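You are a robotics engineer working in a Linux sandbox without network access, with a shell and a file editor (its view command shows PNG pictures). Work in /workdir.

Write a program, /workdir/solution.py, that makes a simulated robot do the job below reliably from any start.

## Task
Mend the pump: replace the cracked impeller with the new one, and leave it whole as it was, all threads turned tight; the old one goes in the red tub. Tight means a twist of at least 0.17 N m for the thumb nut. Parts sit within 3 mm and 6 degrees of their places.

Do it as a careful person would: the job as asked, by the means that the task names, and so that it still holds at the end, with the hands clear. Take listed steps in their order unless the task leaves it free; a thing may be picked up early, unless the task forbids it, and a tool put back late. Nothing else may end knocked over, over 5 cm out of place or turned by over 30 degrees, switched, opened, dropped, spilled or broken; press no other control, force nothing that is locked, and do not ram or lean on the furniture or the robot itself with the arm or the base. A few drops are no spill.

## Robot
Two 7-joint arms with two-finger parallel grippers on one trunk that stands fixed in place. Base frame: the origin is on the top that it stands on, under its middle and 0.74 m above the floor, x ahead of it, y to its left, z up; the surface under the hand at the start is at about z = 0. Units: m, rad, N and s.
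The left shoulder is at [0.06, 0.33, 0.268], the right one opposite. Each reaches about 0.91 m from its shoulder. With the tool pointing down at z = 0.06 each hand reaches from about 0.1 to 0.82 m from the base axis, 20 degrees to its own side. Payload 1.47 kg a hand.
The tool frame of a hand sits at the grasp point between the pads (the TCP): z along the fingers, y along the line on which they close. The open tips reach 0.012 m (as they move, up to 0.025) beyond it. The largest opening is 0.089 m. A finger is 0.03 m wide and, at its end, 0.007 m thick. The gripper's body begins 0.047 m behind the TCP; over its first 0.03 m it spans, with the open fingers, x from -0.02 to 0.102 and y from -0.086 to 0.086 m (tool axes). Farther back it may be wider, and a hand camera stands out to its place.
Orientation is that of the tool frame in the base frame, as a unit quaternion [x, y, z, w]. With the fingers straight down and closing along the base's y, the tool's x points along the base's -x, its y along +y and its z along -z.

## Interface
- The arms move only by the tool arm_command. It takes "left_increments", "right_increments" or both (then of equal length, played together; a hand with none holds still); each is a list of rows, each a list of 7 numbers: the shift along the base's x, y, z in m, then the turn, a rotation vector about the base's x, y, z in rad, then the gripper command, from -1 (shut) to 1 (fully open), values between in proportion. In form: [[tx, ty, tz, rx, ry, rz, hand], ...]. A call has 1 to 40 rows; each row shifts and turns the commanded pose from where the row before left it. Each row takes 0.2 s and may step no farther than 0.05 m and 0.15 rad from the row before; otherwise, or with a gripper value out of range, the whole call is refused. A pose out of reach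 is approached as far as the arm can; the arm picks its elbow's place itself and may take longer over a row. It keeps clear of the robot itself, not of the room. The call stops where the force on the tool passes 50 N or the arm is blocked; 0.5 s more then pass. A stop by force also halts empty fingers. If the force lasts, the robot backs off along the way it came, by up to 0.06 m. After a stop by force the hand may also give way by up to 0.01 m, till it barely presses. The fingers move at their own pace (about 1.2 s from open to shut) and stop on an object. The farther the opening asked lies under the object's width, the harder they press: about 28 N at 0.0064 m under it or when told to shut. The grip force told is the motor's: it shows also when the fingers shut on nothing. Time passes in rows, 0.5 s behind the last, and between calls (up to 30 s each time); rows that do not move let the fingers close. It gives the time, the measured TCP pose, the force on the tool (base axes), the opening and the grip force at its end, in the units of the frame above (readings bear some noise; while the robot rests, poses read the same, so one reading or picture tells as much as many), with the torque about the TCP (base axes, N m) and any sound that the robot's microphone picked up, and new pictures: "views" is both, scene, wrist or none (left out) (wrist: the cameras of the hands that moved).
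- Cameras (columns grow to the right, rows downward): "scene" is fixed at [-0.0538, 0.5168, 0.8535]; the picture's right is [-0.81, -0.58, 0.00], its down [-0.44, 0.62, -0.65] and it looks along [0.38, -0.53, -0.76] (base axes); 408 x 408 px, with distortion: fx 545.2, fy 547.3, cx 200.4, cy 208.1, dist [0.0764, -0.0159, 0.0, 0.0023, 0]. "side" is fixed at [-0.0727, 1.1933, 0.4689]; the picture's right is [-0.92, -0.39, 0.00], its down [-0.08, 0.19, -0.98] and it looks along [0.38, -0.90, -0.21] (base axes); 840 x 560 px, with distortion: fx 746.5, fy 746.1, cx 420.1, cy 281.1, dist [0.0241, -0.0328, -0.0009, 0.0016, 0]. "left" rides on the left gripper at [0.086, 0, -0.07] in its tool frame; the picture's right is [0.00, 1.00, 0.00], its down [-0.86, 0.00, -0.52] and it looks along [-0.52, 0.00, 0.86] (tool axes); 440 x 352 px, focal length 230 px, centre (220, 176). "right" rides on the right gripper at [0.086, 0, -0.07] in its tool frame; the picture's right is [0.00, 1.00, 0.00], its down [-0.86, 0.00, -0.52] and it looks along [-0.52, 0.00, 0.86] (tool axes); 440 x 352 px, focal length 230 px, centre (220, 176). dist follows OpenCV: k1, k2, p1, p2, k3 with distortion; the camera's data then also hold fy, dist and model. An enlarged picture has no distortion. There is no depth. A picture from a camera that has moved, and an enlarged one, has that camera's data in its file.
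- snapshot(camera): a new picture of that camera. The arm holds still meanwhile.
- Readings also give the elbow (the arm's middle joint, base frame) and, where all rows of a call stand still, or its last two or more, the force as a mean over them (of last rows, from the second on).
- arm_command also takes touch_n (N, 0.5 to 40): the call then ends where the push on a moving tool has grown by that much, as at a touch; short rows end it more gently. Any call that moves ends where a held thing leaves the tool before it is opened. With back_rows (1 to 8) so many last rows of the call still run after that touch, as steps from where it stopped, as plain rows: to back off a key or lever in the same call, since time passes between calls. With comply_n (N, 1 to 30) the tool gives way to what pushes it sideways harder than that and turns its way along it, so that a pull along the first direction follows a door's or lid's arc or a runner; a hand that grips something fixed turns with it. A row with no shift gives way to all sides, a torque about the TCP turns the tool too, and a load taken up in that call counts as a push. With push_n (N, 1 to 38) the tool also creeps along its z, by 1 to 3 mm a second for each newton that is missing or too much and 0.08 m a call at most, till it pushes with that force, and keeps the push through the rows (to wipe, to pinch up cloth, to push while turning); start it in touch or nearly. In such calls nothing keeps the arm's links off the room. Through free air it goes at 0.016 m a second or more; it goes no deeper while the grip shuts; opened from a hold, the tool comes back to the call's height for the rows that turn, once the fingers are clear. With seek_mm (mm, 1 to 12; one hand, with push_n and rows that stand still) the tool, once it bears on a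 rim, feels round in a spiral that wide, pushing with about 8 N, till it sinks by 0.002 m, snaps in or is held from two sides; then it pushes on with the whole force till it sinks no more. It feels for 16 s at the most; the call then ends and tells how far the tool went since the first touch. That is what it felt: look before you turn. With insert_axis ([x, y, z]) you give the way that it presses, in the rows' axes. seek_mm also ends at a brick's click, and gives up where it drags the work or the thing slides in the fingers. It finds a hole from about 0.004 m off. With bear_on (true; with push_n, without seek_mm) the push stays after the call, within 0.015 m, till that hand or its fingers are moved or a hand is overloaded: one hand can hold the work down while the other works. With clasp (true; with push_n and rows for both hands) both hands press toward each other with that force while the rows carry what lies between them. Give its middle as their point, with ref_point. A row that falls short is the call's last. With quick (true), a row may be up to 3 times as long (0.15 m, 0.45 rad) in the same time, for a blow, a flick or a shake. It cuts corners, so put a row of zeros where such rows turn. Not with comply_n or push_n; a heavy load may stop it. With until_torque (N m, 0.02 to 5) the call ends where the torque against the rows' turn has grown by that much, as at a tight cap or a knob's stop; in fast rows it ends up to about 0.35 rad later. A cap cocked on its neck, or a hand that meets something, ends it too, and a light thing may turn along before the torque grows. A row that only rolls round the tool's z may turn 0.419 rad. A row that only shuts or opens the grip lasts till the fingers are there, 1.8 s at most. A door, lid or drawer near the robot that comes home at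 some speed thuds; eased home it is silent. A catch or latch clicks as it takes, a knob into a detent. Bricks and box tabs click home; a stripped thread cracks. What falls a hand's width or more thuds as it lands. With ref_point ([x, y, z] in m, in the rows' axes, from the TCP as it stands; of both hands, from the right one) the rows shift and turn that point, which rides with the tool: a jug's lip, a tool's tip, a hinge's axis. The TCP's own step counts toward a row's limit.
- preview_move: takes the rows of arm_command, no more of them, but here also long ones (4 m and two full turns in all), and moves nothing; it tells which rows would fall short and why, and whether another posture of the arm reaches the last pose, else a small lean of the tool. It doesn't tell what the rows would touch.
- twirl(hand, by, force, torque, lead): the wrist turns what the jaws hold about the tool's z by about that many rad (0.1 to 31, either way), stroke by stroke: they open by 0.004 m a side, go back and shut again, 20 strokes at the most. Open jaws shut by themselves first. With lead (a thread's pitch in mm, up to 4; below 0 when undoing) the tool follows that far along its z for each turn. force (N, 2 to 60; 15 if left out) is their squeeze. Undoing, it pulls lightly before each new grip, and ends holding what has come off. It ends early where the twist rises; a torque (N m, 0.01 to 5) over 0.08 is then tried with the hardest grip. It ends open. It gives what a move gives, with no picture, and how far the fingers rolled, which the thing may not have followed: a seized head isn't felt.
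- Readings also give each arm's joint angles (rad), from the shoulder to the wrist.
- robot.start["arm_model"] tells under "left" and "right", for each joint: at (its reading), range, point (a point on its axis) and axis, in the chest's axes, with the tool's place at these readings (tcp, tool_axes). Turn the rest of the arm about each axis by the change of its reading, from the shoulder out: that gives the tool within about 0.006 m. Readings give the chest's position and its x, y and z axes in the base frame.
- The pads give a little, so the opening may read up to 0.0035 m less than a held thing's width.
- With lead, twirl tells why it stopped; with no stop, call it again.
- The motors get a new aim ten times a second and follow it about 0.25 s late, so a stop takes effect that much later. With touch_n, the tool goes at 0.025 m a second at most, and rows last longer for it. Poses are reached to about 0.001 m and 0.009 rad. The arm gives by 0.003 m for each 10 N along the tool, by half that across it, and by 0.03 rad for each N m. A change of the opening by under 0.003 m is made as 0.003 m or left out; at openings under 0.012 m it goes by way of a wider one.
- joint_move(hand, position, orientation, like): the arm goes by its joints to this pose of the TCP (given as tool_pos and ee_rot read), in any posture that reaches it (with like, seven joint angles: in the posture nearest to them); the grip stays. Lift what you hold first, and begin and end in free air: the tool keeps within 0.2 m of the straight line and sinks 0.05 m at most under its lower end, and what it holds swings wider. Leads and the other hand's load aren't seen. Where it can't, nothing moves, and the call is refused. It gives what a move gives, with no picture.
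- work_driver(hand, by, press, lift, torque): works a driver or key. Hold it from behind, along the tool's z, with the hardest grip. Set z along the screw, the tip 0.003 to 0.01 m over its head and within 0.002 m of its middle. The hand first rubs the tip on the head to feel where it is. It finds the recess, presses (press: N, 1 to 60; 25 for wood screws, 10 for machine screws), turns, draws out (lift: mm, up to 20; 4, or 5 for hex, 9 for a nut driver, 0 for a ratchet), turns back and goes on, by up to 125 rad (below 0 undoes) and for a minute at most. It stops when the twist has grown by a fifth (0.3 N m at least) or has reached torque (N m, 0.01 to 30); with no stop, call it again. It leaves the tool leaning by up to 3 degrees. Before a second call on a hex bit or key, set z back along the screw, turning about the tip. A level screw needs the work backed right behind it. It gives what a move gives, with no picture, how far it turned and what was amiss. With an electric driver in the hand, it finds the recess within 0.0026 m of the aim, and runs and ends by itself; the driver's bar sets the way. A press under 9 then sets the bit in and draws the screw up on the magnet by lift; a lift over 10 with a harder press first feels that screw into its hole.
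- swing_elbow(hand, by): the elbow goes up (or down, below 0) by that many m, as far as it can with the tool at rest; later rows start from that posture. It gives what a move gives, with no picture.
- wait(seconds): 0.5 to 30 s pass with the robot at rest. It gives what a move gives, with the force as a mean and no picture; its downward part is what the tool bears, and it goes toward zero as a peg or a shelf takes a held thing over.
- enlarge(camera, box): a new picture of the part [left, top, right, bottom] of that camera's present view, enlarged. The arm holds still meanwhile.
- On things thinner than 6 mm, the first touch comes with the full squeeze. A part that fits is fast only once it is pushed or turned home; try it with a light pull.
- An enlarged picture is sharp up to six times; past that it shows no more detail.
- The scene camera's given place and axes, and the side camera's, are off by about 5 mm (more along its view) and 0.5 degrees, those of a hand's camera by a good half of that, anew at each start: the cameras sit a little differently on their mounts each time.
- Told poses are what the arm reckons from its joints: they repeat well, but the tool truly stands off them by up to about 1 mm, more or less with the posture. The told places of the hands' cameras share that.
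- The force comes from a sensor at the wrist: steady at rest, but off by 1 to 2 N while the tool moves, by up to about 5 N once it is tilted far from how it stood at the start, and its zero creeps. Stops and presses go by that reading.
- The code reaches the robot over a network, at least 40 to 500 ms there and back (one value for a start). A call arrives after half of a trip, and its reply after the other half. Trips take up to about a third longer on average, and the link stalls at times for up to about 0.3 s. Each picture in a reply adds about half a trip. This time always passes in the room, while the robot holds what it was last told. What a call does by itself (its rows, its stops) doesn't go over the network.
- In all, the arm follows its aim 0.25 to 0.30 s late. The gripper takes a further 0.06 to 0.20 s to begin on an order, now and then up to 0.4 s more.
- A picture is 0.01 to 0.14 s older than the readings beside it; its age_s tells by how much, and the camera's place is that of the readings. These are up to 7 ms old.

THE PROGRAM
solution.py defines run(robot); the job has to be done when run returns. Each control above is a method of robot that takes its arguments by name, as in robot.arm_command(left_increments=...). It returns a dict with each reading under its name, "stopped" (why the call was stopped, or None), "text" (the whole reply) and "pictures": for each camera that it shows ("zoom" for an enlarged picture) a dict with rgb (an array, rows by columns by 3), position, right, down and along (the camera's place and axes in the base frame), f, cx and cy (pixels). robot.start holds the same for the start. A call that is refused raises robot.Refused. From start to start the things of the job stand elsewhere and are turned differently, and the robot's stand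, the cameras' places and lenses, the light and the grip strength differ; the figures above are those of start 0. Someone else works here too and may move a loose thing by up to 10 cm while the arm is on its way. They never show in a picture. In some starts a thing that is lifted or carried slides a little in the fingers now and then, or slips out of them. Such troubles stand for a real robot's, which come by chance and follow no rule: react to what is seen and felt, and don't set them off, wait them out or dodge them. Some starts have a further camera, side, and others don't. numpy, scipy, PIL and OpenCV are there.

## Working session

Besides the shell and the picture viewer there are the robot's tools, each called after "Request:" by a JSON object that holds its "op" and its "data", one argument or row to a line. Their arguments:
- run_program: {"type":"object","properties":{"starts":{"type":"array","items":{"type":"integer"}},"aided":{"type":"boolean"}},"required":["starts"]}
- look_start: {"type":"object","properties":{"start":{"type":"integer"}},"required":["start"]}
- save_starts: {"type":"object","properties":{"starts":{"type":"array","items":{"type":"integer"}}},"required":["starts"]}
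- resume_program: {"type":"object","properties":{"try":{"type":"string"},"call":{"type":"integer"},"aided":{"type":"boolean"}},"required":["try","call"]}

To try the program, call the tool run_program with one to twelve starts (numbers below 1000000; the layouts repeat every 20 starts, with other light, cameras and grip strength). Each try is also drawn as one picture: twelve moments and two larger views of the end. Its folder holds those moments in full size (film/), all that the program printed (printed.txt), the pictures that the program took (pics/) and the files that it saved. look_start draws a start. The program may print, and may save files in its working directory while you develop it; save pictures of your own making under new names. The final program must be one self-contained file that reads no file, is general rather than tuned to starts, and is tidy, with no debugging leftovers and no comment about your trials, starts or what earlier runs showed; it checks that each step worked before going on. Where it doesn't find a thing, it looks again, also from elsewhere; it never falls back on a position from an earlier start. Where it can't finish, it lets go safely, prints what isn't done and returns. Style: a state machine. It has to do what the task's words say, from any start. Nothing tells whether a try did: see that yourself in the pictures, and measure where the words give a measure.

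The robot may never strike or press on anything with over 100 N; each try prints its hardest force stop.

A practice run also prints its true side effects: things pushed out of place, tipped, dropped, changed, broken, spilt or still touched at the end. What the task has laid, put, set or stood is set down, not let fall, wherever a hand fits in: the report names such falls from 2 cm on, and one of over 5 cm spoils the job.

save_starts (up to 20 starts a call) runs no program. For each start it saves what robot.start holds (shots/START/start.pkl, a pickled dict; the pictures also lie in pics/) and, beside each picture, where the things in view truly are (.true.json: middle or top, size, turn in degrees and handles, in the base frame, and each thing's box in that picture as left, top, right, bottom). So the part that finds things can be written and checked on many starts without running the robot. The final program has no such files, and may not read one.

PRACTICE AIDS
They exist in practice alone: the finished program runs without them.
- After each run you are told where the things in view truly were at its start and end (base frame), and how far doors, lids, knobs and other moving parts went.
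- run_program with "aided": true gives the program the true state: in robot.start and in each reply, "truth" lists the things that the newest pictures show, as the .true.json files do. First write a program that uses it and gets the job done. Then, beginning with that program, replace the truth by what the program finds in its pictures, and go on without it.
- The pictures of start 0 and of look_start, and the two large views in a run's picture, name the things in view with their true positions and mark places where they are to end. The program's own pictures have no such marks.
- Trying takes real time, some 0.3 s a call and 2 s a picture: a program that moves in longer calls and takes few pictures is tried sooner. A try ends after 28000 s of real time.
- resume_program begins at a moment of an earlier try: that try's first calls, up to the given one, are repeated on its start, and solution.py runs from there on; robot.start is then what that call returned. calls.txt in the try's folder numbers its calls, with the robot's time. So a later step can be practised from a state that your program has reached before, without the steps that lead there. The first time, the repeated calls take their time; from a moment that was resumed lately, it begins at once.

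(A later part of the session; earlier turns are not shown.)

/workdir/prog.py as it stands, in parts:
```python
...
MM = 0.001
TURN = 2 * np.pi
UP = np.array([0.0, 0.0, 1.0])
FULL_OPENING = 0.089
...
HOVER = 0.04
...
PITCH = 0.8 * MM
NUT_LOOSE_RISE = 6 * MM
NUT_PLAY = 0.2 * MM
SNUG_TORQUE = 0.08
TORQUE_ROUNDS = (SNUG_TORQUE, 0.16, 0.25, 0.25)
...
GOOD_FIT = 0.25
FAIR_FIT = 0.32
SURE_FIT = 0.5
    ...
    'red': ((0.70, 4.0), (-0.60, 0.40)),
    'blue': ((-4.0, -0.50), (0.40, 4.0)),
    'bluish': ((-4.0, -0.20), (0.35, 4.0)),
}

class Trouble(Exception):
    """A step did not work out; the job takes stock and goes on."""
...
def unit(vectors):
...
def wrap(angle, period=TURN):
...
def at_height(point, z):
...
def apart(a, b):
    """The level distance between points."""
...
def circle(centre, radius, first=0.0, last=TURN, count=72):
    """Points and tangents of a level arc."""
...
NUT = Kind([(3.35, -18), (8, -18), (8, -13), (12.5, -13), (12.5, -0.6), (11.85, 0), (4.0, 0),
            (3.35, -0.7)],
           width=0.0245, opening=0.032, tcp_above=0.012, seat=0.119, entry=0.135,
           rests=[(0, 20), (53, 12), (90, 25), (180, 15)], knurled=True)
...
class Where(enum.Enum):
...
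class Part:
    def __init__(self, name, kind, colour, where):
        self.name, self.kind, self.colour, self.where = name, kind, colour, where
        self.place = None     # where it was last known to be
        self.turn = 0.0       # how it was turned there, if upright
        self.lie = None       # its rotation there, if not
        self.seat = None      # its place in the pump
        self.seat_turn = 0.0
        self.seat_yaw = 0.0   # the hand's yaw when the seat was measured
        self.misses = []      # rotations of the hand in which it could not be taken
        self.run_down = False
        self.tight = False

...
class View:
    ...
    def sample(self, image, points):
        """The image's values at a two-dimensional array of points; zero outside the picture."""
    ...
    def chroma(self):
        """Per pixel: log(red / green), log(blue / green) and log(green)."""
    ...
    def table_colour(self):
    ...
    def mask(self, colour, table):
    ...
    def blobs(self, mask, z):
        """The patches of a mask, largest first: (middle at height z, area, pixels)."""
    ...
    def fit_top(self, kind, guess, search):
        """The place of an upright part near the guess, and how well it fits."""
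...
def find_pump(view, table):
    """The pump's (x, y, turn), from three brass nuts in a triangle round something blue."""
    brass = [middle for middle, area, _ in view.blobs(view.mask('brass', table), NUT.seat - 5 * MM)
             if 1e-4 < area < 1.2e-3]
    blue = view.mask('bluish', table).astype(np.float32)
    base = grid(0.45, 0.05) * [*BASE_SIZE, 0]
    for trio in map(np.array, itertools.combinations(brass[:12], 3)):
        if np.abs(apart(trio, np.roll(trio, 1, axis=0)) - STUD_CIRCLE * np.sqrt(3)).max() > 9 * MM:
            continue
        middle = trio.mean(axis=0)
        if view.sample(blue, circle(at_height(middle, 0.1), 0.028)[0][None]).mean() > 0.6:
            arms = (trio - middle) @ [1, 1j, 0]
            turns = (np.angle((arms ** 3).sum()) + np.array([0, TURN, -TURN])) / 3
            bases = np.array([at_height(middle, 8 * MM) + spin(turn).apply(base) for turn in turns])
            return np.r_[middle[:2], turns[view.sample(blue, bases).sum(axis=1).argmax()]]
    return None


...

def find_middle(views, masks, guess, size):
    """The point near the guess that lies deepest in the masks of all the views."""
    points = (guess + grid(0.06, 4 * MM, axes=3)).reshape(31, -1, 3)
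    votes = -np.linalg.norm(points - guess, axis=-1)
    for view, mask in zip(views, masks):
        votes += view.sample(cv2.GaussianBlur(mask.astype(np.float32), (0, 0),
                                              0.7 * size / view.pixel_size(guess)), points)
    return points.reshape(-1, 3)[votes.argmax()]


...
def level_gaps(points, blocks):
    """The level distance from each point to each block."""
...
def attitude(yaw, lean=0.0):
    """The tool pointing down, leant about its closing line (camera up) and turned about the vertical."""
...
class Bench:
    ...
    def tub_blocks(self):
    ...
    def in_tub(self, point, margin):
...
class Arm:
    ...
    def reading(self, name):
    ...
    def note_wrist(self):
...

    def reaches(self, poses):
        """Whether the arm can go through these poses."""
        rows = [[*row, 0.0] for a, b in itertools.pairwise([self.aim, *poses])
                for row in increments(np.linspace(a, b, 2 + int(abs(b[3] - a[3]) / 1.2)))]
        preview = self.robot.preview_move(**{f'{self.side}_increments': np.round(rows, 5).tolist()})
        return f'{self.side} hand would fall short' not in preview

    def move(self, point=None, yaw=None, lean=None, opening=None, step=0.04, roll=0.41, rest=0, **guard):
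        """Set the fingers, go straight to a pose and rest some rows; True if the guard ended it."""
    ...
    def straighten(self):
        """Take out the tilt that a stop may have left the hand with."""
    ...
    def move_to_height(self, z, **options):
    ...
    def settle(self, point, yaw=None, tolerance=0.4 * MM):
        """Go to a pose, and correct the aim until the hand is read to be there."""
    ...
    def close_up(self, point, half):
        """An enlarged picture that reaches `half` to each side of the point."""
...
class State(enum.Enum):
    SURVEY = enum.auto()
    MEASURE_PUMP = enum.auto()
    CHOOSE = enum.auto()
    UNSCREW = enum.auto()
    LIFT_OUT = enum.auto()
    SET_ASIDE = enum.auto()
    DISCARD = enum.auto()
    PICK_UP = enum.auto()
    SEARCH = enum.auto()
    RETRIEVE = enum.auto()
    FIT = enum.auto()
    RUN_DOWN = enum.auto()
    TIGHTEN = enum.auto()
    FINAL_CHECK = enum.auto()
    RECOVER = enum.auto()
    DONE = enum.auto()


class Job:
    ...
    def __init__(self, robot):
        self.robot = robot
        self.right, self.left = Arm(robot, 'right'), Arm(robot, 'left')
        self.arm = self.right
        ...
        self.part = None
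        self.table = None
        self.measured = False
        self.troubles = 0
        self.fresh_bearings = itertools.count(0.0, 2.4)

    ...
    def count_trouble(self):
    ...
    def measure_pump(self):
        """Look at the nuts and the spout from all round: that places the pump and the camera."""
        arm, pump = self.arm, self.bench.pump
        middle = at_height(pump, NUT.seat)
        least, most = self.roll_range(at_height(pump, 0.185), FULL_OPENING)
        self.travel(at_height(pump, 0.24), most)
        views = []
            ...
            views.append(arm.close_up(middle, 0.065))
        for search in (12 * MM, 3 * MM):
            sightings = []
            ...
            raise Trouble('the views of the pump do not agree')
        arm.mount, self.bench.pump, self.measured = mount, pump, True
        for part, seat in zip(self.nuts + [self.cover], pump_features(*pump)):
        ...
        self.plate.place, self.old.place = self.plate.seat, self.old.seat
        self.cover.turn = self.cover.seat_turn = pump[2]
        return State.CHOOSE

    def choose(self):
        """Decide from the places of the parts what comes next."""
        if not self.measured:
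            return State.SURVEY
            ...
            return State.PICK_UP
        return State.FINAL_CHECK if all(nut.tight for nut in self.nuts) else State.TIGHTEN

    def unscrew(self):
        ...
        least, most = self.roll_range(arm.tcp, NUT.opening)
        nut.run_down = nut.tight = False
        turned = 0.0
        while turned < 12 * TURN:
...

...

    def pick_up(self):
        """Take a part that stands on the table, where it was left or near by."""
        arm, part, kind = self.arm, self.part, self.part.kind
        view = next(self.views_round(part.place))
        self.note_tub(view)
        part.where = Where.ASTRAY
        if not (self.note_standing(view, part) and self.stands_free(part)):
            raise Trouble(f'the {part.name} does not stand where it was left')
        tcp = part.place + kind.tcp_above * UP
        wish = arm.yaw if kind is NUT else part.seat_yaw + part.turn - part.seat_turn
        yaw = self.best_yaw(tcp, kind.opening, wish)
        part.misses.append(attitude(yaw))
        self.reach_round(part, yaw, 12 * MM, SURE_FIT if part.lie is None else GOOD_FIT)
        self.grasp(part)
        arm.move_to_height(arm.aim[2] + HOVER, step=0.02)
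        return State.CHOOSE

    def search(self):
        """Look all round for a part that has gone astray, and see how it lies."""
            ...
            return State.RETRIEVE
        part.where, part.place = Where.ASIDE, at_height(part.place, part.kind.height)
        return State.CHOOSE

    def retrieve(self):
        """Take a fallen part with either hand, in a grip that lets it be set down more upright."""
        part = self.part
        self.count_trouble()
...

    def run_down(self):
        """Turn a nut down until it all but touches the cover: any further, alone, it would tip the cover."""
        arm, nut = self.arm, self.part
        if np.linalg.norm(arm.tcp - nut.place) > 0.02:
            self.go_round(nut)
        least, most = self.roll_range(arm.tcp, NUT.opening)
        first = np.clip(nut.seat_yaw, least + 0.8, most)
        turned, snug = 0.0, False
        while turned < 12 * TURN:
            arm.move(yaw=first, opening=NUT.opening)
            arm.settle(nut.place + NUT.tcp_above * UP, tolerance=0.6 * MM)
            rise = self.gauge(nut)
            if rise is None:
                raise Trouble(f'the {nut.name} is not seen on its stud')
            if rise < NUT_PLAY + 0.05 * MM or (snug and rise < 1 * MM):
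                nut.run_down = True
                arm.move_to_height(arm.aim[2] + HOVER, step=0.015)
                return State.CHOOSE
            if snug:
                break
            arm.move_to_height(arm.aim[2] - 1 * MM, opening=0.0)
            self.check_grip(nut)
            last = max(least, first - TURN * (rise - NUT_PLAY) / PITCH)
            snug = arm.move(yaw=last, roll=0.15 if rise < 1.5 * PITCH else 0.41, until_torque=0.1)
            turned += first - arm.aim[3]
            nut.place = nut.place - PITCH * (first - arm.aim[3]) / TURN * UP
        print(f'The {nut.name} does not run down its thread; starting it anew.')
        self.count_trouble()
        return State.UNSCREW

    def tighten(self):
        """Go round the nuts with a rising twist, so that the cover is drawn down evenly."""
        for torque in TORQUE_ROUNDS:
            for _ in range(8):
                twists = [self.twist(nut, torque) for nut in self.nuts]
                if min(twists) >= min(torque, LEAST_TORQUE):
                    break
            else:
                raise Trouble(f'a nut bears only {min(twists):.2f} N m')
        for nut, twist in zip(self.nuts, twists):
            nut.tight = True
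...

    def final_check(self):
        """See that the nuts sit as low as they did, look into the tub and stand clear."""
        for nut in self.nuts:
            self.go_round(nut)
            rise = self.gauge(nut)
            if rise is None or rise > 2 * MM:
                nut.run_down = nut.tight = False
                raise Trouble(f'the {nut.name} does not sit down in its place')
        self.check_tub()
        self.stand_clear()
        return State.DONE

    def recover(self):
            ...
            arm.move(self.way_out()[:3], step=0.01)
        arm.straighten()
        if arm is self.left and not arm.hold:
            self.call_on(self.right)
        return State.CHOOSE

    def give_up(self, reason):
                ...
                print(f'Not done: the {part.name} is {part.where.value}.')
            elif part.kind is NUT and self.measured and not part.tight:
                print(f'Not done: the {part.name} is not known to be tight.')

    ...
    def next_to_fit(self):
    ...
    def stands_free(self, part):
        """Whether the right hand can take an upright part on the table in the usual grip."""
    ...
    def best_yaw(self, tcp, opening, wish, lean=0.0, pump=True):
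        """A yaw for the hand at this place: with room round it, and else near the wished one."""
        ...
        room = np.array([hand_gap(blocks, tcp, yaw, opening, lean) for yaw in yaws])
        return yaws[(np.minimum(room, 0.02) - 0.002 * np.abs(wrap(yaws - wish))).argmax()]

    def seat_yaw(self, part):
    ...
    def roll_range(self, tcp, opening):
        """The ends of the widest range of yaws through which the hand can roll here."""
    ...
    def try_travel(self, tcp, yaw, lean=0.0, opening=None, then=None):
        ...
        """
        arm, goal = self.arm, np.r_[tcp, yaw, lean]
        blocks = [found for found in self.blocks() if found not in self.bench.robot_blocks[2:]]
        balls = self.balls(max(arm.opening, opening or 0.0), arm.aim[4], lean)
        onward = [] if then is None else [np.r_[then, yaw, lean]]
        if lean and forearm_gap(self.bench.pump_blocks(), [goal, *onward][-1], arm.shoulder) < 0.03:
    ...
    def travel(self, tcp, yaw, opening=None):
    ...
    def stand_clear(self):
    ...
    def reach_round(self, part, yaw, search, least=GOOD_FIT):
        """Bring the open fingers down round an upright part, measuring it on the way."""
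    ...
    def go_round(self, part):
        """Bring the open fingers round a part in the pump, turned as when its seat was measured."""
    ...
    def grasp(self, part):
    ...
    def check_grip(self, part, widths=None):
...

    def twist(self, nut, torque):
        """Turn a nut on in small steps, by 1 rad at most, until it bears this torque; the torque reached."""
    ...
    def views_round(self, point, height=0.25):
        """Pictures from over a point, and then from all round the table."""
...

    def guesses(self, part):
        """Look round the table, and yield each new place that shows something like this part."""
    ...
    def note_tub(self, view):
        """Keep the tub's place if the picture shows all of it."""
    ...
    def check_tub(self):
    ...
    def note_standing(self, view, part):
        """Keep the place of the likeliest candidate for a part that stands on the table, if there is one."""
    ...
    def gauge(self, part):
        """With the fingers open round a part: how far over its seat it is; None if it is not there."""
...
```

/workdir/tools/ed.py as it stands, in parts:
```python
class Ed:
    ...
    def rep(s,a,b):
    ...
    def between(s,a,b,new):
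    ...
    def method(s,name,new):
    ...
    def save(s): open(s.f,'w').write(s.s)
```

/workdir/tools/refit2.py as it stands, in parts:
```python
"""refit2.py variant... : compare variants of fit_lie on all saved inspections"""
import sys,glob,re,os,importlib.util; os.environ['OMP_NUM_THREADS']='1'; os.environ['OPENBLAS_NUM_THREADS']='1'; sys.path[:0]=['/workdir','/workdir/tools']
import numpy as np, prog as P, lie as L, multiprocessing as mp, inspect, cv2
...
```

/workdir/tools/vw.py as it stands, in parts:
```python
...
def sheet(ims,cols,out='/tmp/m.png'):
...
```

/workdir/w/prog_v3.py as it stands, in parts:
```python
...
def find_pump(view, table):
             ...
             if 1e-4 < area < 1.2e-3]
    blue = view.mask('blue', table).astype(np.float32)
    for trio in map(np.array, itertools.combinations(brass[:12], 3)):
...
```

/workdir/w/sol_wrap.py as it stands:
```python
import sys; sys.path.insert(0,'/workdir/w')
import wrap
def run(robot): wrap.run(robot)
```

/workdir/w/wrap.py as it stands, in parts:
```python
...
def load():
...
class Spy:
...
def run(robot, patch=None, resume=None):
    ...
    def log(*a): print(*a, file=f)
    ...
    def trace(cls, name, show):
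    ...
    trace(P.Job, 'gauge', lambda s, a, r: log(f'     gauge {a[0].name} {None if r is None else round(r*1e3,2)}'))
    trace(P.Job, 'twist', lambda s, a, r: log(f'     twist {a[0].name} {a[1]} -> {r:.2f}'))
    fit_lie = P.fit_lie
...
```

Request:
{"op": "run_program", "data": {
  "starts": [23],
  "aided": true
}}

```text
start 23: the program ran to its end; ended at 42 s after 25 calls; force stops 0; side effects: none; picture: runs/043_start23/film.png
truly, at the start (base frame, m): new impeller middle [0.241, -0.086, 0.018], turned -134.0 degrees; inlet plate middle [0.274, 0.05, 0.097], turned -90.0 degrees; pump cover middle [0.287, 0.05, 0.116], turned -90.0 degrees; thumb nut middle [0.326, 0.05, 0.11], turned -90.0 degrees; thumb nut middle [0.248, 0.095, 0.11], turned -90.0 degrees; thumb nut middle [0.248, 0.005, 0.11], turned -90.0 degrees; cracked impeller middle [0.274, 0.05, 0.088], turned -90.0 degrees; red tub top [0.334, -0.331, 0.004], turned -92.0 degrees; leaflet middle [0.533, 0.062, 0.133], turned -75.0 degrees; red tub middle [0.334, -0.331, 0.018], turned -92.0 degrees
truly, at the end (base frame, m): new impeller middle [0.241, -0.086, 0.018], turned -134.0 degrees; inlet plate middle [0.274, 0.05, 0.097], turned -90.0 degrees; pump cover middle [0.287, 0.05, 0.116], turned -90.0 degrees; thumb nut middle [0.326, 0.05, 0.11], turned -90.0 degrees; thumb nut middle [0.248, 0.095, 0.11], turned -90.0 degrees; thumb nut middle [0.248, 0.005, 0.11], turned -90.0 degrees; cracked impeller middle [0.274, 0.05, 0.088], turned -90.0 degrees; red tub top [0.334, -0.331, 0.004], turned -92.0 degrees; red tub middle [0.334, -0.331, 0.018], turned -92.0 degrees; leaflet middle [0.533, 0.062, 0.133], turned -75.0 degrees
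start [0.99, -0.76, -0.01, 2.11, -0.0, 1.79, -2.16] [-0.03, -0.47, 0.52] [0.1, -1.0, 0.3] -0.0 12.5 []
 swung [0.99, -0.76, -0.01, 2.11, -0.0, 1.79, -2.16] [-0.03, -0.47, 0.52] [0.1, -1.0, 0.3] -0.0 14.2 ['right hand out of reach, approached as far as the arm can: row 1']
True
lean [-0.59, -0.48, 0.16, 3.06, 1.38, 1.26, -2.56] [-0.01, -0.27, 0.55] [0.5, -0.7, 0.4] 0.002 25.9 []
straight [-0.62, -0.86, 0.94, 2.75, 0.74, 1.12, -1.38] [-0.08, -0.18, 0.48] [0.6, -0.2, 0.5] -0.002 28.5 []
 swung [-0.1, -0.58, 0.44, 2.79, 0.3, 0.91, -1.02] [-0.06, -0.3, 0.54] [0.6, -0.4, 0.4] -0.002 30.1 ['right hand out of reach, approached as far as the arm can: row 1']
 swung [0.06, -0.55, 0.28, 2.8, 0.18, 0.89, -0.93] [-0.05, -0.32, 0.54] [0.6, -0.3, 0.6] -0.002 31.4 ['right hand out of reach, approached as far as the arm can: row 1']
False
lean [0.06, -0.55, 0.28, 2.8, 0.18, 0.89, -0.93] [-0.05, -0.32, 0.54] [0.6, -0.3, 0.6] -0.002 31.4 ['right hand out of reach, approached as far as the arm can: row 1']
straight [0.06, -0.55, 0.28, 2.8, 0.18, 0.89, -0.93] [-0.05, -0.32, 0.54] [0.6, -0.3, 0.6] -0.002 31.4 ['right hand out of reach, approached as far as the arm can: row 1']
 swung [0.05, -0.55, 0.28, 2.8, 0.18, 0.89, -0.93] [-0.05, -0.32, 0.54] [0.6, -0.3, 0.6] -0.002 32.5 ['right hand out of reach, approached as far as the arm can: row 1']
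 swung [0.05, -0.55, 0.28, 2.8, 0.18, 0.89, -0.93] [-0.05, -0.32, 0.54] [0.6, -0.3, 0.6] -0.002 33.6 ['right hand out of reach, approached as far as the arm can: row 1']
moved [0.06, -0.65, 0.24, 2.68, 0.16, 1.11, -0.93] [-0.08, -0.33, 0.53] [-0.4, -0.1, -0.3] -0.0 35.8 []
near [0.89, -1.09, 0.12, 2.92, 0.11, 1.31, -2.23] [-0.09, -0.51, 0.45] [0.6, 0.0, -0.3] 0.0 41.0 []
 swung [0.89, -1.09, 0.12, 2.92, 0.11, 1.31, -2.23] [-0.09, -0.51, 0.45] [0.6, -0.1, -0.2] 0.0 42.2 ['right hand out of reach, approached as far as the arm can: row 1']
```

```bash
cd /workdir && cat > /tmp/e.py <<'EOF'
import sys; sys.path.insert(0,'/workdir/tools')
from ed import Ed
e=Ed()
e.rep("    'blue': ((-4.0, -0.50), (0.40, 4.0)),\n    'bluish': ((-4.0, -0.20), (0.35, 4.0)),\n","    'blue': ((-4.0, -0.20), (0.35, 4.0)),\n")
e.rep("view.mask('bluish', table)","view.mask('blue', table)")
e.rep("NUT_PLAY = 0.2 * MM\n","NUT_NEAR_RISE = 1.5 * MM\nNUT_PLAY = 0.2 * MM\n")
e.rep("def find_middle(views,",'''def triangulate(views, kind, guess):
    """The place of an upright part from all the views that show it near the guess; None if too few do."""
    fits = [(view.eye, *view.fit_top(kind, guess, 4 * MM)) for view in views]
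    rays = np.array([(eye, unit(place - eye)) for eye, place, score in fits if score > FAIR_FIT])
    if len(rays) < 3:
        return None
    across = np.eye(3) - rays[:, 1, :, None] * rays[:, 1, None, :]
    return np.linalg.solve(across.sum(axis=0), np.einsum('nij,nj->i', across, rays[:, 0]))


def find_middle(views,''')
e.rep("""    def reaches(self, poses):""",'''    def lift_elbow(self):
        """An elbow that has drifted aside would meet the trunk as the arm folds."""
        if abs(self.reading('joint angles')[2]) > 0.4:
            self.reply = self.robot.swing_elbow(hand=self.side, by=0.3)
            self.note_wrist()

    def reaches(self, poses):''')
e.rep("    TIGHTEN = enum.auto()\n","    LEVEL = enum.auto()\n    TIGHTEN = enum.auto()\n")
e.rep("""        self.measured = False
""","""        self.whole_depths = None  # of the nuts under the cover's top, in the whole pump
        self.level_nuts = False
""")
e.between("""        arm, pump = self.arm, self.bench.pump
        middle = at_height(pump, NUT.seat)""","        for search in (12 * MM, 3 * MM):","""        arm, pump = self.arm, self.bench.pump
        views = self.views_of_pump()
""")
e.rep("arm.mount, self.bench.pump, self.measured = mount, pump, True","arm.mount, self.bench.pump = mount, pump")
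e.rep("""        self.cover.turn = self.cover.seat_turn = pump[2]
""","""        self.cover.turn = self.cover.seat_turn = pump[2]
        self.whole_depths = self.nut_depths(views)
""")
e.rep("if not self.measured:","if self.whole_depths is None:")
e.rep("elif part.kind is NUT and self.measured and not part.tight:","elif part.kind is NUT and self.whole_depths is not None and not part.tight:")
e.rep("""        return State.FINAL_CHECK if all(nut.tight for nut in self.nuts) else State.TIGHTEN
""","""        if all(nut.tight for nut in self.nuts):
            return State.FINAL_CHECK
        return State.TIGHTEN if self.level_nuts else State.LEVEL
""")
e.rep("        nut.run_down = nut.tight = False\n        turned = 0.0","        nut.run_down = nut.tight = self.level_nuts = False\n        turned = 0.0")
e.method('run_down','''    def run_down(self):
        """Turn a nut down to near the cover: one that met it before the others would tip it."""
        arm, nut = self.arm, self.part
        if np.linalg.norm(arm.tcp - nut.place) > 0.02:
            self.go_round(nut)
        least, most = self.roll_range(arm.tcp, NUT.opening)
        first = np.clip(nut.seat_yaw, least + 0.8, most)
        turned, snug = 0.0, False
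        while turned < 12 * TURN:
            arm.move(yaw=first, opening=NUT.opening)
            arm.settle(nut.place + NUT.tcp_above * UP, tolerance=0.6 * MM)
            rise = self.gauge(nut)
            if rise is None:
                raise Trouble(f'the {nut.name} is not seen on its stud')
            if rise < NUT_NEAR_RISE + (2 * MM if snug else 0.3 * MM):
                nut.run_down = True
                arm.move_to_height(arm.aim[2] + HOVER, step=0.015)
                return State.CHOOSE
            if snug:
                break
            snug = self.stroke(nut, max(least, first - TURN * (rise - NUT_NEAR_RISE) / PITCH))
            turned += first - arm.aim[3]
        print(f'The {nut.name} does not run down its thread; starting it anew.')
        self.count_trouble()
        return State.UNSCREW

    def level(self):
        """Bring all the nuts to just over the cover, as it lies flat."""
        for _ in range(4):
            errors = self.nut_rises() - NUT_PLAY
            if np.abs(errors).max() < 0.3 * MM:
                break
            for index in errors.argsort():
                if abs(errors[index]) > 0.15 * MM:
                    self.screw(self.nuts[index], errors[index])
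        if np.abs(errors).max() > 1 * MM:
            raise Trouble('the nuts do not come level')
        self.level_nuts = True
        return State.CHOOSE
''')
e.method('final_check','''    def final_check(self):
        """See that the nuts and the cover sit as they did, look into the tub and stand clear."""
        if np.abs(self.nut_rises()).max() > 1 * MM:
            for nut in self.nuts:
                nut.tight = self.level_nuts = False
            raise Trouble('the cover is not held down evenly')
        self.check_tub()
        self.stand_clear()
        return State.DONE
''')
e.rep("""        arm.straighten()
""","""        arm.straighten()
        arm.lift_elbow()
""")
e.rep("""        arm, goal = self.arm, np.r_[tcp, yaw, lean]
""","""        arm, goal = self.arm, np.r_[tcp, yaw, lean]
        if apart(tcp, arm.shoulder) < 0.3:
            arm.lift_elbow()
""")
e.rep("""        return yaws[(np.minimum(room, 0.02) - 0.002 * np.abs(wrap(yaws - wish))).argmax()]
""","""        detour = 0.002 * np.abs(wrap(yaws - wish)) + 0.0005 * np.abs(yaws - self.arm.aim[3])
        return yaws[(np.minimum(room, 0.02) - detour).argmax()]
""")
e.rep("""    def twist(self, nut, torque):""",'''    def stroke(self, nut, yaw):
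        """Shut the fingers on a nut and roll them to this yaw; True if the nut came snug first."""
        arm = self.arm
        arm.move_to_height(arm.aim[2] - 1 * MM, opening=0.0)
        self.check_grip(nut)
        first, near = arm.aim[3], nut.place[2] - nut.seat[2] < 1.5 * PITCH
        guard = dict(until_torque=0.1) if yaw < first else {}
        snug = arm.move(yaw=yaw, roll=0.15 if near else 0.41, **guard)
        nut.place = nut.place - PITCH * (first - arm.aim[3]) / TURN * UP
        return snug

    def screw(self, nut, depth):
        """Turn a nut this far down its stud (up, below 0), or until it is snug."""
        arm = self.arm
        self.go_round(nut)
        least, most = self.roll_range(arm.tcp, NUT.opening)
        angle = TURN * depth / PITCH
        strokes = int(np.ceil(abs(angle) / (most - least)))
        first = np.clip(arm.aim[3], least + max(angle / strokes, 0), most + min(angle / strokes, 0))
        for _ in range(strokes):
            arm.move(yaw=first, opening=NUT.opening)
            arm.settle(nut.place + NUT.tcp_above * UP, tolerance=0.6 * MM)
            if self.stroke(nut, first - angle / strokes):
                break
        arm.move_to_height(arm.aim[2] + 0.03, opening=NUT.opening, step=0.015)

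    def twist(self, nut, torque):''')
e.rep("""    def guesses(self, part):""",'''    def views_of_pump(self):
        """Enlarged pictures of the pump's top from all round."""
        arm, pump = self.arm, self.bench.pump
        least, most = self.roll_range(at_height(pump, 0.185), FULL_OPENING)
        self.travel(at_height(pump, 0.24), most, FULL_OPENING)
        views = []
        for yaw, z in zip(np.linspace(most, max(least, most - 0.75 * TURN), 4), (0.24, 0.185, 0.185, 0.21)):
            arm.move(yaw=yaw)
            arm.move_to_height(z)
            views.append(arm.close_up(at_height(pump, NUT.seat), 0.065))
        return views

    def nut_depths(self, views):
        """How far the top of each nut lies under that of the cover."""
        tops = [triangulate(views, part.kind, part.place) for part in self.nuts + [self.cover]]
        if any(top is None for top in tops):
            raise Trouble('the nuts and the cover are not all seen on the pump')
        return tops[3][2] - np.array(tops)[:3, 2]

    def nut_rises(self):
        """How much higher each nut stands, against the cover, than it did in the whole pump."""
        rises = self.whole_depths - self.nut_depths(self.views_of_pump())
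        for nut, rise in zip(self.nuts, rises):
            nut.place = nut.seat + max(rise, 0.0) * UP
        return rises

    def guesses(self, part):''')
e.method('pick_up','''    def pick_up(self):
        """Take a part that stands on the table, where it was left or near by."""
        arm, part, kind = self.arm, self.part, self.part.kind
        inspected, part.where = part.lie is not None, Where.ASTRAY
        if not inspected:
            view = next(self.views_round(part.place))
            self.note_tub(view)
            if not (self.note_standing(view, part) and self.stands_free(part)):
                raise Trouble(f'the {part.name} does not stand where it was left')
        tcp = part.place + kind.tcp_above * UP
        wish = arm.yaw if kind is NUT else part.seat_yaw + part.turn - part.seat_turn
        yaw = self.best_yaw(tcp, kind.opening, wish)
        part.misses.append(attitude(yaw))
        self.reach_round(part, yaw, *((6 * MM, GOOD_FIT) if inspected else (12 * MM, SURE_FIT)))
        self.grasp(part)
        arm.move_to_height(arm.aim[2] + HOVER, step=0.02)
        return State.CHOOSE
''')
e.rep("""        part.where, part.place = Where.ASIDE, at_height(part.place, part.kind.height)
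        return State.CHOOSE
""","""        part.where, part.place = Where.ASIDE, at_height(part.place, part.kind.height)
        if part is self.old or part is self.next_to_fit():
            return State.PICK_UP
        part.lie = None
        return State.CHOOSE
""")
e.save()
EOF
python3 /tmp/e.py; python3 -c "import prog"; python3 - <<'EOF'
s=open('/workdir/w/wrap.py').read()
s=s.replace("    trace(P.Job, 'twist',","    trace(P.Job, 'nut_rises', lambda s, a, r: log(f'     rises {np.round(r*1e3,2)}'))\n    trace(P.Job, 'twist',")
open('/workdir/w/wrap.py','w').write(s)
EOF
cp w/sol_wrap.py solution.py; cat tools/sum.sh
```

```text
#!/bin/bash
# compact in-hand / gauge / twist summary
for r in "$@"; do echo "== $r"; grep -h "gauge\|twist\|inhand" runs/$r/log.txt | sed -e 's/^ *//' -e 's/thumb nut /n/' -e 's/gauge /g:/' -e 's/twist /t:/' -e 's/inhand /ih:/' -e 's/  */ /g' -e 's/ -> />/' -e 's/new impeller/imp/' -e 's/inlet plate/pl/' -e 's/ True//' -e 's/False/F/' | grep "${PAT:-.}" | tr '\n' '|' | sed 's/0\././g' | cut -c1-${W:-1500}; echo; done
```

```bash
cd /workdir && cat > /tmp/e.py <<'EOF'
import sys; sys.path.insert(0,'/workdir/tools')
from ed import Ed
e=Ed()
e.rep("""        standing = part.lie.apply(UP)[2] > 0.985""","""        if part is self.old and self.bench.in_tub(part.place + part.lie.apply(part.kind.cloud), 0.0).all():
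            part.where = Where.IN_TUB
            return State.CHOOSE
        standing = part.lie.apply(UP)[2] > 0.985""")
e.rep("return level_gaps(point, self.tub_blocks())[0] < -margin","return level_gaps(point, self.tub_blocks())[..., 0] < -margin")
e.rep("""        self.check_tub()
        self.stand_clear()
""","""        if self.old.lie is None:
            self.check_tub()
        self.stand_clear()
""")
e.save()
EOF
python3 /tmp/e.py; python3 -c "import prog"
```

```text
(no output)
```

Request:
{"op": "run_program", "data": {
  "starts": [0,1,4,6,7,8],
  "aided": true
}}

```text
start 0: the program ran to its end; ended at 1280 s after 802 calls; force stops 0; side effects: none; picture: runs/044_start0/film.png
truly, at the start (base frame, m): new impeller middle [0.412, 0.152, 0.018], turned -110.0 degrees; inlet plate middle [0.274, 0.15, 0.097], turned -90.0 degrees; pump cover middle [0.287, 0.15, 0.116], turned -90.0 degrees; thumb nut middle [0.326, 0.15, 0.11], turned -90.0 degrees; thumb nut middle [0.248, 0.195, 0.11], turned -90.0 degrees; thumb nut middle [0.248, 0.105, 0.11], turned -90.0 degrees; red tub top [0.382, -0.046, 0.004], turned 92.0 degrees; red tub middle [0.382, -0.046, 0.018], turned 92.0 degrees; leaflet middle [0.603, 0.16, 0.133], turned -90.0 degrees
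truly, at the end (base frame, m): new impeller middle [0.275, 0.15, 0.088], turned -90.0 degrees; inlet plate middle [0.273, 0.151, 0.097], turned -90.0 degrees; pump cover middle [0.287, 0.15, 0.116], turned -91.0 degrees; thumb nut middle [0.326, 0.15, 0.11], turned 62.0 degrees; thumb nut middle [0.248, 0.195, 0.11], turned 44.0 degrees; thumb nut middle [0.248, 0.105, 0.11], turned -13.0 degrees; cracked impeller middle [0.385, -0.048, 0.022], turned -90.0 degrees; red tub top [0.382, -0.046, 0.004], turned 92.0 degrees; red tub middle [0.382, -0.046, 0.018], turned 92.0 degrees

start 1: the program ran to its end; ended at 1335 s after 892 calls; force stops 0; side effects: none; picture: runs/044_start1/film.png
truly, at the start (base frame, m): new impeller middle [0.327, 0.104, 0.018], turned -119.0 degrees; inlet plate middle [0.224, 0.2, 0.097], turned -90.0 degrees; pump cover middle [0.237, 0.2, 0.116], turned -90.0 degrees; thumb nut middle [0.276, 0.2, 0.11], turned -90.0 degrees; thumb nut middle [0.198, 0.245, 0.11], turned -90.0 degrees; thumb nut middle [0.198, 0.155, 0.11], turned -90.0 degrees; red tub top [0.194, -0.056, 0.004], turned -170.0 degrees; leaflet middle [0.497, 0.212, 0.133], turned -96.0 degrees; red tub middle [0.194, -0.056, 0.018], turned -170.0 degrees
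truly, at the end (base frame, m): new impeller middle [0.224, 0.2, 0.088], turned -89.0 degrees; inlet plate middle [0.224, 0.2, 0.097], turned -90.0 degrees; pump cover middle [0.237, 0.2, 0.116], turned -91.0 degrees; thumb nut middle [0.276, 0.2, 0.11], turned 10.0 degrees; thumb nut middle [0.198, 0.245, 0.11], turned -49.0 degrees; thumb nut middle [0.198, 0.155, 0.11], turned 117.0 degrees; cracked impeller middle [0.197, -0.057, 0.022], turned -90.0 degrees

start 4: the program ran to its end; ended at 1204 s after 834 calls; force stops 0; side effects: none; picture: runs/044_start4/film.png
truly, at the start (base frame, m): new impeller middle [0.285, -0.082, 0.018], turned -108.0 degrees; inlet plate middle [0.174, 0.05, 0.097], turned -90.0 degrees; pump cover middle [0.187, 0.05, 0.116], turned -90.0 degrees; thumb nut middle [0.226, 0.05, 0.11], turned -90.0 degrees; thumb nut middle [0.148, 0.095, 0.11], turned -90.0 degrees; thumb nut middle [0.148, 0.005, 0.11], turned -90.0 degrees; red tub top [0.159, -0.164, 0.004], turned -98.0 degrees; leaflet middle [0.462, 0.122, 0.133], turned -80.0 degrees; red tub middle [0.159, -0.164, 0.018], turned -98.0 degrees
truly, at the end (base frame, m): new impeller middle [0.174, 0.05, 0.088], turned -90.0 degrees; inlet plate middle [0.174, 0.051, 0.097], turned -90.0 degrees; pump cover middle [0.187, 0.05, 0.116], turned -91.0 degrees; thumb nut middle [0.226, 0.05, 0.11], turned 27.0 degrees; thumb nut middle [0.148, 0.095, 0.11], turned 2.0 degrees; thumb nut middle [0.148, 0.005, 0.11], turned -39.0 degrees; cracked impeller middle [0.162, -0.164, 0.022], turned -90.0 degrees; red tub top [0.159, -0.164, 0.004], turned -98.0 degrees; red tub middle [0.159, -0.164, 0.018], turned -98.0 degrees
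378:PICK_UP: the thumb nut 1 does not stand where it was left

start 6: the program ran to its end; ended at 1408 s after 936 calls; force stops 0; side effects: none; picture: runs/044_start6/film.png
truly, at the start (base frame, m): new impeller middle [0.102, 0.071, 0.018], turned -144.0 degrees; inlet plate middle [0.274, 0.05, 0.097], turned -90.0 degrees; pump cover middle [0.287, 0.05, 0.116], turned -90.0 degrees; thumb nut middle [0.326, 0.05, 0.11], turned -90.0 degrees; thumb nut middle [0.248, 0.095, 0.11], turned -90.0 degrees; thumb nut middle [0.248, 0.005, 0.11], turned -90.0 degrees; cracked impeller middle [0.274, 0.05, 0.088], turned -90.0 degrees; red tub top [0.297, -0.133, 0.004], turned -152.0 degrees; leaflet middle [0.586, -0.055, 0.133], turned -81.0 degrees; red tub middle [0.297, -0.133, 0.018], turned -152.0 degrees
truly, at the end (base frame, m): new impeller middle [0.274, 0.05, 0.088], turned -90.0 degrees; inlet plate middle [0.274, 0.05, 0.097], turned -90.0 degrees; pump cover middle [0.288, 0.05, 0.116], turned -91.0 degrees; thumb nut middle [0.326, 0.05, 0.11], turned -158.0 degrees; thumb nut middle [0.248, 0.095, 0.11], turned 39.0 degrees; thumb nut middle [0.248, 0.005, 0.11], turned -38.0 degrees; cracked impeller middle [0.302, -0.134, 0.022], turned -90.0 degrees; red tub top [0.297, -0.133, 0.004], turned -152.0 degrees; red tub middle [0.297, -0.133, 0.018], turned -152.0 degrees; leaflet middle [0.586, -0.055, 0.133], turned -81.0 degrees
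890:FINAL_CHECK: the cracked impeller is not seen in the tub

start 7: the program ran to its end; ended at 1505 s after 502 calls; force stops 0; side effects: none; picture: runs/044_start7/film.png
truly, at the start (base frame, m): new impeller middle [0.159, 0.051, 0.018], turned 48.0 degrees; inlet plate middle [0.274, 0.15, 0.097], turned -90.0 degrees; pump cover middle [0.287, 0.15, 0.116], turned -90.0 degrees; thumb nut middle [0.326, 0.15, 0.11], turned -90.0 degrees; thumb nut middle [0.248, 0.195, 0.11], turned -90.0 degrees; thumb nut middle [0.248, 0.105, 0.11], turned -90.0 degrees; cracked impeller middle [0.274, 0.15, 0.088], turned -90.0 degrees; red tub top [0.307, -0.221, 0.004], turned -74.0 degrees; leaflet middle [0.556, 0.05, 0.133], turned -78.0 degrees; red tub middle [0.307, -0.221, 0.018], turned -74.0 degrees
truly, at the end (base frame, m): new impeller middle [0.159, 0.051, 0.018], turned 48.0 degrees; inlet plate middle [0.306, -0.439, 0.013], turned -151.0 degrees; pump cover middle [0.312, -0.449, 0.032], turned -150.0 degrees; thumb nut middle [0.396, 0.02, 0.009], turned -11.0 degrees; thumb nut middle [0.23, -0.005, 0.009], turned -12.0 degrees; thumb nut middle [0.315, -0.004, 0.009], turned -4.0 degrees; cracked impeller middle [0.274, 0.15, 0.088], turned -90.0 degrees; red tub top [0.307, -0.221, 0.004], turned -74.0 degrees; red tub middle [0.307, -0.221, 0.018], turned -74.0 degrees
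_ASIDE: something is in the way under the cover / 335x24:LIFT_OUT: the inlet plate is not seen where it should be / 502:Not finished: too many steps went wrong.

start 8: the program ran to its end; ended at 1296 s after 829 calls; force stops 0; side effects: none; picture: runs/044_start8/film.png
truly, at the start (base frame, m): new impeller middle [0.407, 0.16, 0.018], turned 168.0 degrees; inlet plate middle [0.274, 0.15, 0.097], turned -90.0 degrees; pump cover middle [0.287, 0.15, 0.116], turned -90.0 degrees; thumb nut middle [0.326, 0.15, 0.11], turned -90.0 degrees; thumb nut middle [0.248, 0.195, 0.11], turned -90.0 degrees; thumb nut middle [0.248, 0.105, 0.11], turned -90.0 degrees; cracked impeller middle [0.274, 0.15, 0.088], turned -90.0 degrees; red tub top [0.291, -0.026, 0.004], turned -11.0 degrees; red tub middle [0.291, -0.026, 0.018], turned -11.0 degrees; leaflet middle [0.565, 0.091, 0.133], turned -88.0 degrees
truly, at the end (base frame, m): new impeller middle [0.274, 0.15, 0.088], turned 179.0 degrees; inlet plate middle [0.273, 0.15, 0.097], turned -90.0 degrees; pump cover middle [0.286, 0.15, 0.116], turned -90.0 degrees; thumb nut middle [0.326, 0.15, 0.11], turned -151.0 degrees; thumb nut middle [0.248, 0.195, 0.11], turned 16.0 degrees; thumb nut middle [0.248, 0.105, 0.11], turned -114.0 degrees; cracked impeller middle [0.295, -0.025, 0.022], turned -96.0 degrees; red tub top [0.291, -0.026, 0.004], turned -11.0 degrees
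```

```bash
cd /workdir; grep -h "rises" runs/044_start*/log.txt | tr -d '\n' | sed 's/  */ /g; s/rises//g'; echo; grep -n "STATE\|SAY\|plate_is" runs/044_start7/log.txt | sed -n '8,40p' | cut -c1-110 | awk -F: '{printf "%s; ", $2}' ; echo; a=$(grep "STATE LIFT_OUT cover" runs/044_start7/log.txt | head -1 | sed 's/.*#\([0-9]*\).*/\1/'); python3 tools/seg.py 044_start7 $((a+10)) $((a+40)) plate cover | cut -c1-170 | head -50
```

```text
  [1.85 1.43 1.52]  [0.38 0.01 0.03]  [ 0.36 -0.09 0.21]  [1.22 1.67 1.47]  [-0.05 -0.08 0.07]  [0.01 0.01 0.01]  [1.53 1.56 1.62]  [-0.06 0.01 0.23]  [ 0.06 -0.11 0.17]  [2.51 1.56 1.42]  [ 0.2 0.22 -0.15]  [0.01 0.1 0.07]  [ 0.11 0.11 -0.02]  [0.25 0.03 0.07]  [1.64 1.3 0.94]  [0.05 0.15 0.26]  [0.12 0.18 0.12]
STATE SET_ASIDE thumb nut 3 #161 t=329; STATE LIFT_OUT cover #173 t=346;      plate_is_seated False;      plate_is_seated False;      plate_is_seated False;      plate_is_seated True;      plate_is_seated False;      plate_is_seated False;      plate_is_seated False;      plate_is_seated False;      plate_is_seated False;      plate_is_seated False;      plate_is_seated False;      plate_is_seated False;      plate_is_seated False;      plate_is_seated False;      plate_is_seated False;      plate_is_seated False;      plate_is_seated False;      plate_is_seated False;      plate_is_seated False;      plate_is_seated False;      plate_is_seated False;      plate_is_seated False;      plate_is_seated False;      plate_is_seated False;      plate_is_seated False;      plate_is_seated False;      plate_is_seated False;      plate_is_seated False;      plate_is_seated False;      plate_is_seated False;      plate_is_seated False; 
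#184 enlarge    T plate [0.274,0.15,0.096] y-90 t0 cover [0.287,0.15,0.116] y-90 t0
 fit COVER [.2738 .1498 .139 ] d=[-.2 . ] s=.62
 #185 n1 d=[.0,.0,4.5],.00 p=[.2736,.1496,.1459] yaw=.006 F=[-.3,.1,-1.3] Tz=-.01 o=.03 
#187 enlarge    T plate [0.274,0.15,0.101] y-90 t0 cover [0.287,0.15,0.12] y-90 t0
 plate_is_seated False
 #188 n0 d=[.0,.0,.0],.00 p=[.2737,.1498,.1464] yaw=.006 F=[.0,.1,-1.4] Tz=-.01 o=.03 
#190 enlarge    T plate [0.274,0.15,0.101] y-90 t0 cover [0.287,0.15,0.12] y-90 t0
 plate_is_seated False
 #191 n0 d=[.0,.0,.0],.00 p=[.2736,.1498,.1464] yaw=.006 F=[-.2,.1,-1.5] Tz=-.01 o=.03 
#193 enlarge    T plate [0.274,0.15,0.101] y-90 t0 cover [0.287,0.15,0.12] y-90 t0
 plate_is_seated False
 #194 n0 d=[.0,.0,.0],.00 p=[.2737,.1498,.1465] yaw=.006 F=[-.2,.3,-1.0] Tz=-.02 o=.03 
#196 enlarge    T plate [0.273,0.15,0.097] y-90 t0 cover [0.287,0.15,0.12] y-90 t0
 plate_is_seated True
 #197 n2 d=[.0,.0,9.5],.00 p=[.2736,.1499,.1567] yaw=.006 F=[.1,.2,-.7] Tz=-.01 o=.03 
#199 enlarge    T plate [0.274,0.15,0.097] y-90 t0 cover [0.287,0.15,0.116] y-90 t1
 plate_is_seated False
 #200 n2 d=[.0,.0,-9.5],.00 p=[.2741,.151,.1558] yaw=.008 F=[-3.3,-4.6,14.2] Tz=-.06 o=.03 
 #201 n0 d=[.0,.0,.0],.00 p=[.2742,.1509,.1555] yaw=.008 F=[-2.8,-3.9,13.3] Tz=.02 o=.03 
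#203 enlarge    T plate [0.274,0.151,0.096] y-90 t0 cover [0.288,0.151,0.116] y-90 t0
 plate_is_seated False
 #204 n0 d=[.0,.0,.0],.00 p=[.2742,.1509,.1553] yaw=.008 F=[-3.2,-4.9,13.9] Tz=-.06 o=.03 
#206 enlarge    T plate [0.274,0.151,0.096] y-90 t0 cover [0.288,0.151,0.116] y-90 t0
 plate_is_seated False
 #207 n0 d=[.0,.0,.0],.00 p=[.2742,.1508,.1551] yaw=.008 F=[-2.9,-3.8,13.0] Tz=-.02 o=.03 
#209 enlarge    T plate [0.274,0.151,0.096] y-90 t0 cover [0.288,0.151,0.116] y-90 t0
 plate_is_seated False
 #210 n0 d=[.0,.0,.0],.00 p=[.2742,.1508,.1547] yaw=.008 F=[-2.3,-3.3,11.6] Tz=.04 o=.03 
#212 enlarge    T plate [0.274,0.151,0.096] y-90 t0 cover [0.288,0.151,0.116] y-90 t0
 plate_is_seated False
 #213 n0 d=[.0,.0,.0],.00 p=[.2742,.1509,.1542] yaw=.008 F=[-2.1,-2.5,1.4] Tz=.04 o=.03 
```

```bash
cd /workdir && python3 tools/seg.py 044_start4 372 400 nut | grep -E "T |SAY|LIE" | cut -c1-200 | head -4; grep -B3 -A1 "STATE PICK_UP thumb nut 1" runs/044_start4/log.txt | head -0; python3 - <<'EOF'
import sys,glob,re; sys.path[:0]=['/workdir','/workdir/tools']
import vw, cv2, numpy as np, ld, prog as P
ims=[]
for run,n,col in (('044_start6',890,'brown'),('044_start4',378,'brass')):
    ns=sorted(int(re.search(r'view_(\d+)',f).group(1)) for f in glob.glob(f'/workdir/runs/{run}/view_*.pkl'))
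    table=vw.view(run,ns[0]).table_colour()
    v=vw.view(run,n); m=v.mask(col,table); ims+=[v.rgb.astype(np.uint8),np.dstack([m*255]*3)]
    print([(b[0].round(3),round(b[1]*1e4,1)) for b in v.blobs(m,0.014)][:5])
vw.sheet(ims,2)
EOF
```

```text
#372 enlarge    T nut [0.321,0.19,0.009] y19 t0 nut [0.3,0.151,0.009] y-71 t0 nut [0.311,-0.175,0.009] y-38 t0
#378 snapshot    T nut [0.321,0.19,0.009] y19 t0 nut [0.3,0.151,0.009] y-71 t0 nut [0.311,-0.175,0.009] y-38 t0
SAY PICK_UP: the thumb nut 1 does not stand where it was left
#384 snapshot    T nut [0.321,0.19,0.009] y19 t0 nut [0.3,0.151,0.009] y-71 t0 nut [0.311,-0.175,0.009] y-38 t0
[(array([0.177, 0.139, 0.014]), np.float64(12.2)), (array([0.322, 0.216, 0.014]), np.float64(2.2)), (array([ 0.315, -0.142,  0.014]), np.float64(1.5))]
[(array([0.521, 0.242, 0.014]), np.float64(7.0)), (array([0.321, 0.19 , 0.014]), np.float64(5.1)), (array([0.3  , 0.151, 0.014]), np.float64(5.0)), (array([0.538, 0.084, 0.014]), np.float64(1.7)), (array([0.5  , 0.157, 0.014]), np.float64(1.3))]
```

View /tmp/m.png

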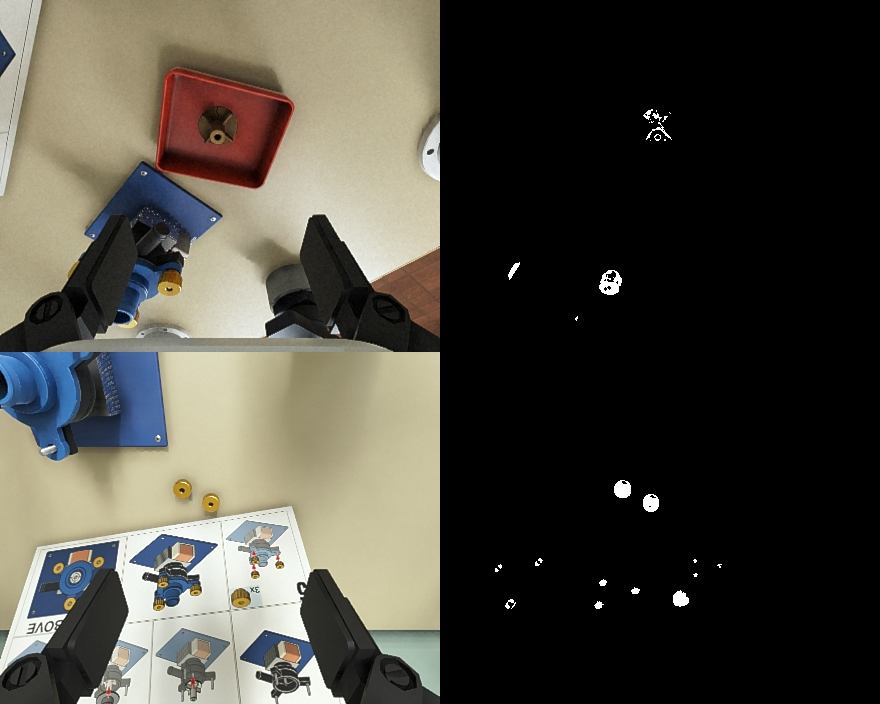

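```bash
cd /workdir && cat > /tmp/t.py <<'EOF'
import sys,glob,re,pickle; sys.path[:0]=['/workdir','/workdir/tools']
import numpy as np, prog as P, vw, ld
np.set_printoptions(precision=2,suppress=True,linewidth=200)
rows=[]
for run in sorted(glob.glob('runs/03[5-9]_*')+glob.glob('runs/04*')):
    r=run[5:]
    ns=sorted(n for n in (int(re.search(r'view_(\d+)',f).group(1)) for f in glob.glob(run+'/view_*.pkl')))
    if not ns: continue
    table=vw.view(r,ns[0]).table_colour(); got={}
    for n in ns:
        d=pickle.load(open(f'{run}/view_{n}.pkl','rb'))
        t=[u for u in d['truth'] if u['name']=='cracked impeller' and u['tilt']==0 and u['centre'][2]<0.03]
        if not t or d['f']>240 or P.apart(d['tcp'],t[0]['centre'])>0.06 or d['tcp'][2]<0.15: continue
        v=vw.view(r,n); c=np.array(t[0]['centre'])
        pts=np.vstack([P.circle(c-0.015*P.UP,x)[0] for x in (0.012,0.016,0.02)])
        ch=v.sample((v.chroma()-table).astype(np.float32),pts[None])[0]
        ring=v.sample((v.chroma()-table).astype(np.float32),P.circle(c-0.018*P.UP,0.038)[0][None])[0]
        rows.append((r,c[2],*np.percentile(ch[:,0],[10,50,90]),*np.percentile(ch[:,1],[10,50,90]),np.percentile(ch[:,2],10),*np.percentile(ring[:,0],[10,50]),np.median(ring[:,1])))
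a=np.array([x[1:] for x in rows])
for name,sel in (('tub',a[:,0]>0.02),('table',a[:,0]<0.02)):
    print(name,sel.sum()); 
    if sel.any(): print(a[sel].min(0)[1:],np.median(a[sel],0)[1:],a[sel].max(0)[1:],sep='\n')
EOF
python3 /tmp/t.py
```

```text
tub 46
[ 0.18  0.23  0.32 -0.55 -0.44 -0.34 -2.34  0.44  0.51 -0.16]
[ 0.23  0.29  0.4  -0.46 -0.32 -0.26 -1.49  0.99  1.04 -0.08]
[ 0.27  0.32  0.52 -0.33 -0.19 -0.13 -1.22  1.07  1.12  0.11]
table 2
[ 0.17  0.2   0.24 -0.37 -0.25 -0.17 -1.72 -0.04 -0.01  0.  ]
[ 0.18  0.21  0.27 -0.35 -0.25 -0.17 -1.68 -0.02 -0.    0.02]
[ 0.18  0.22  0.31 -0.33 -0.24 -0.17 -1.64  0.    0.01  0.04]
```

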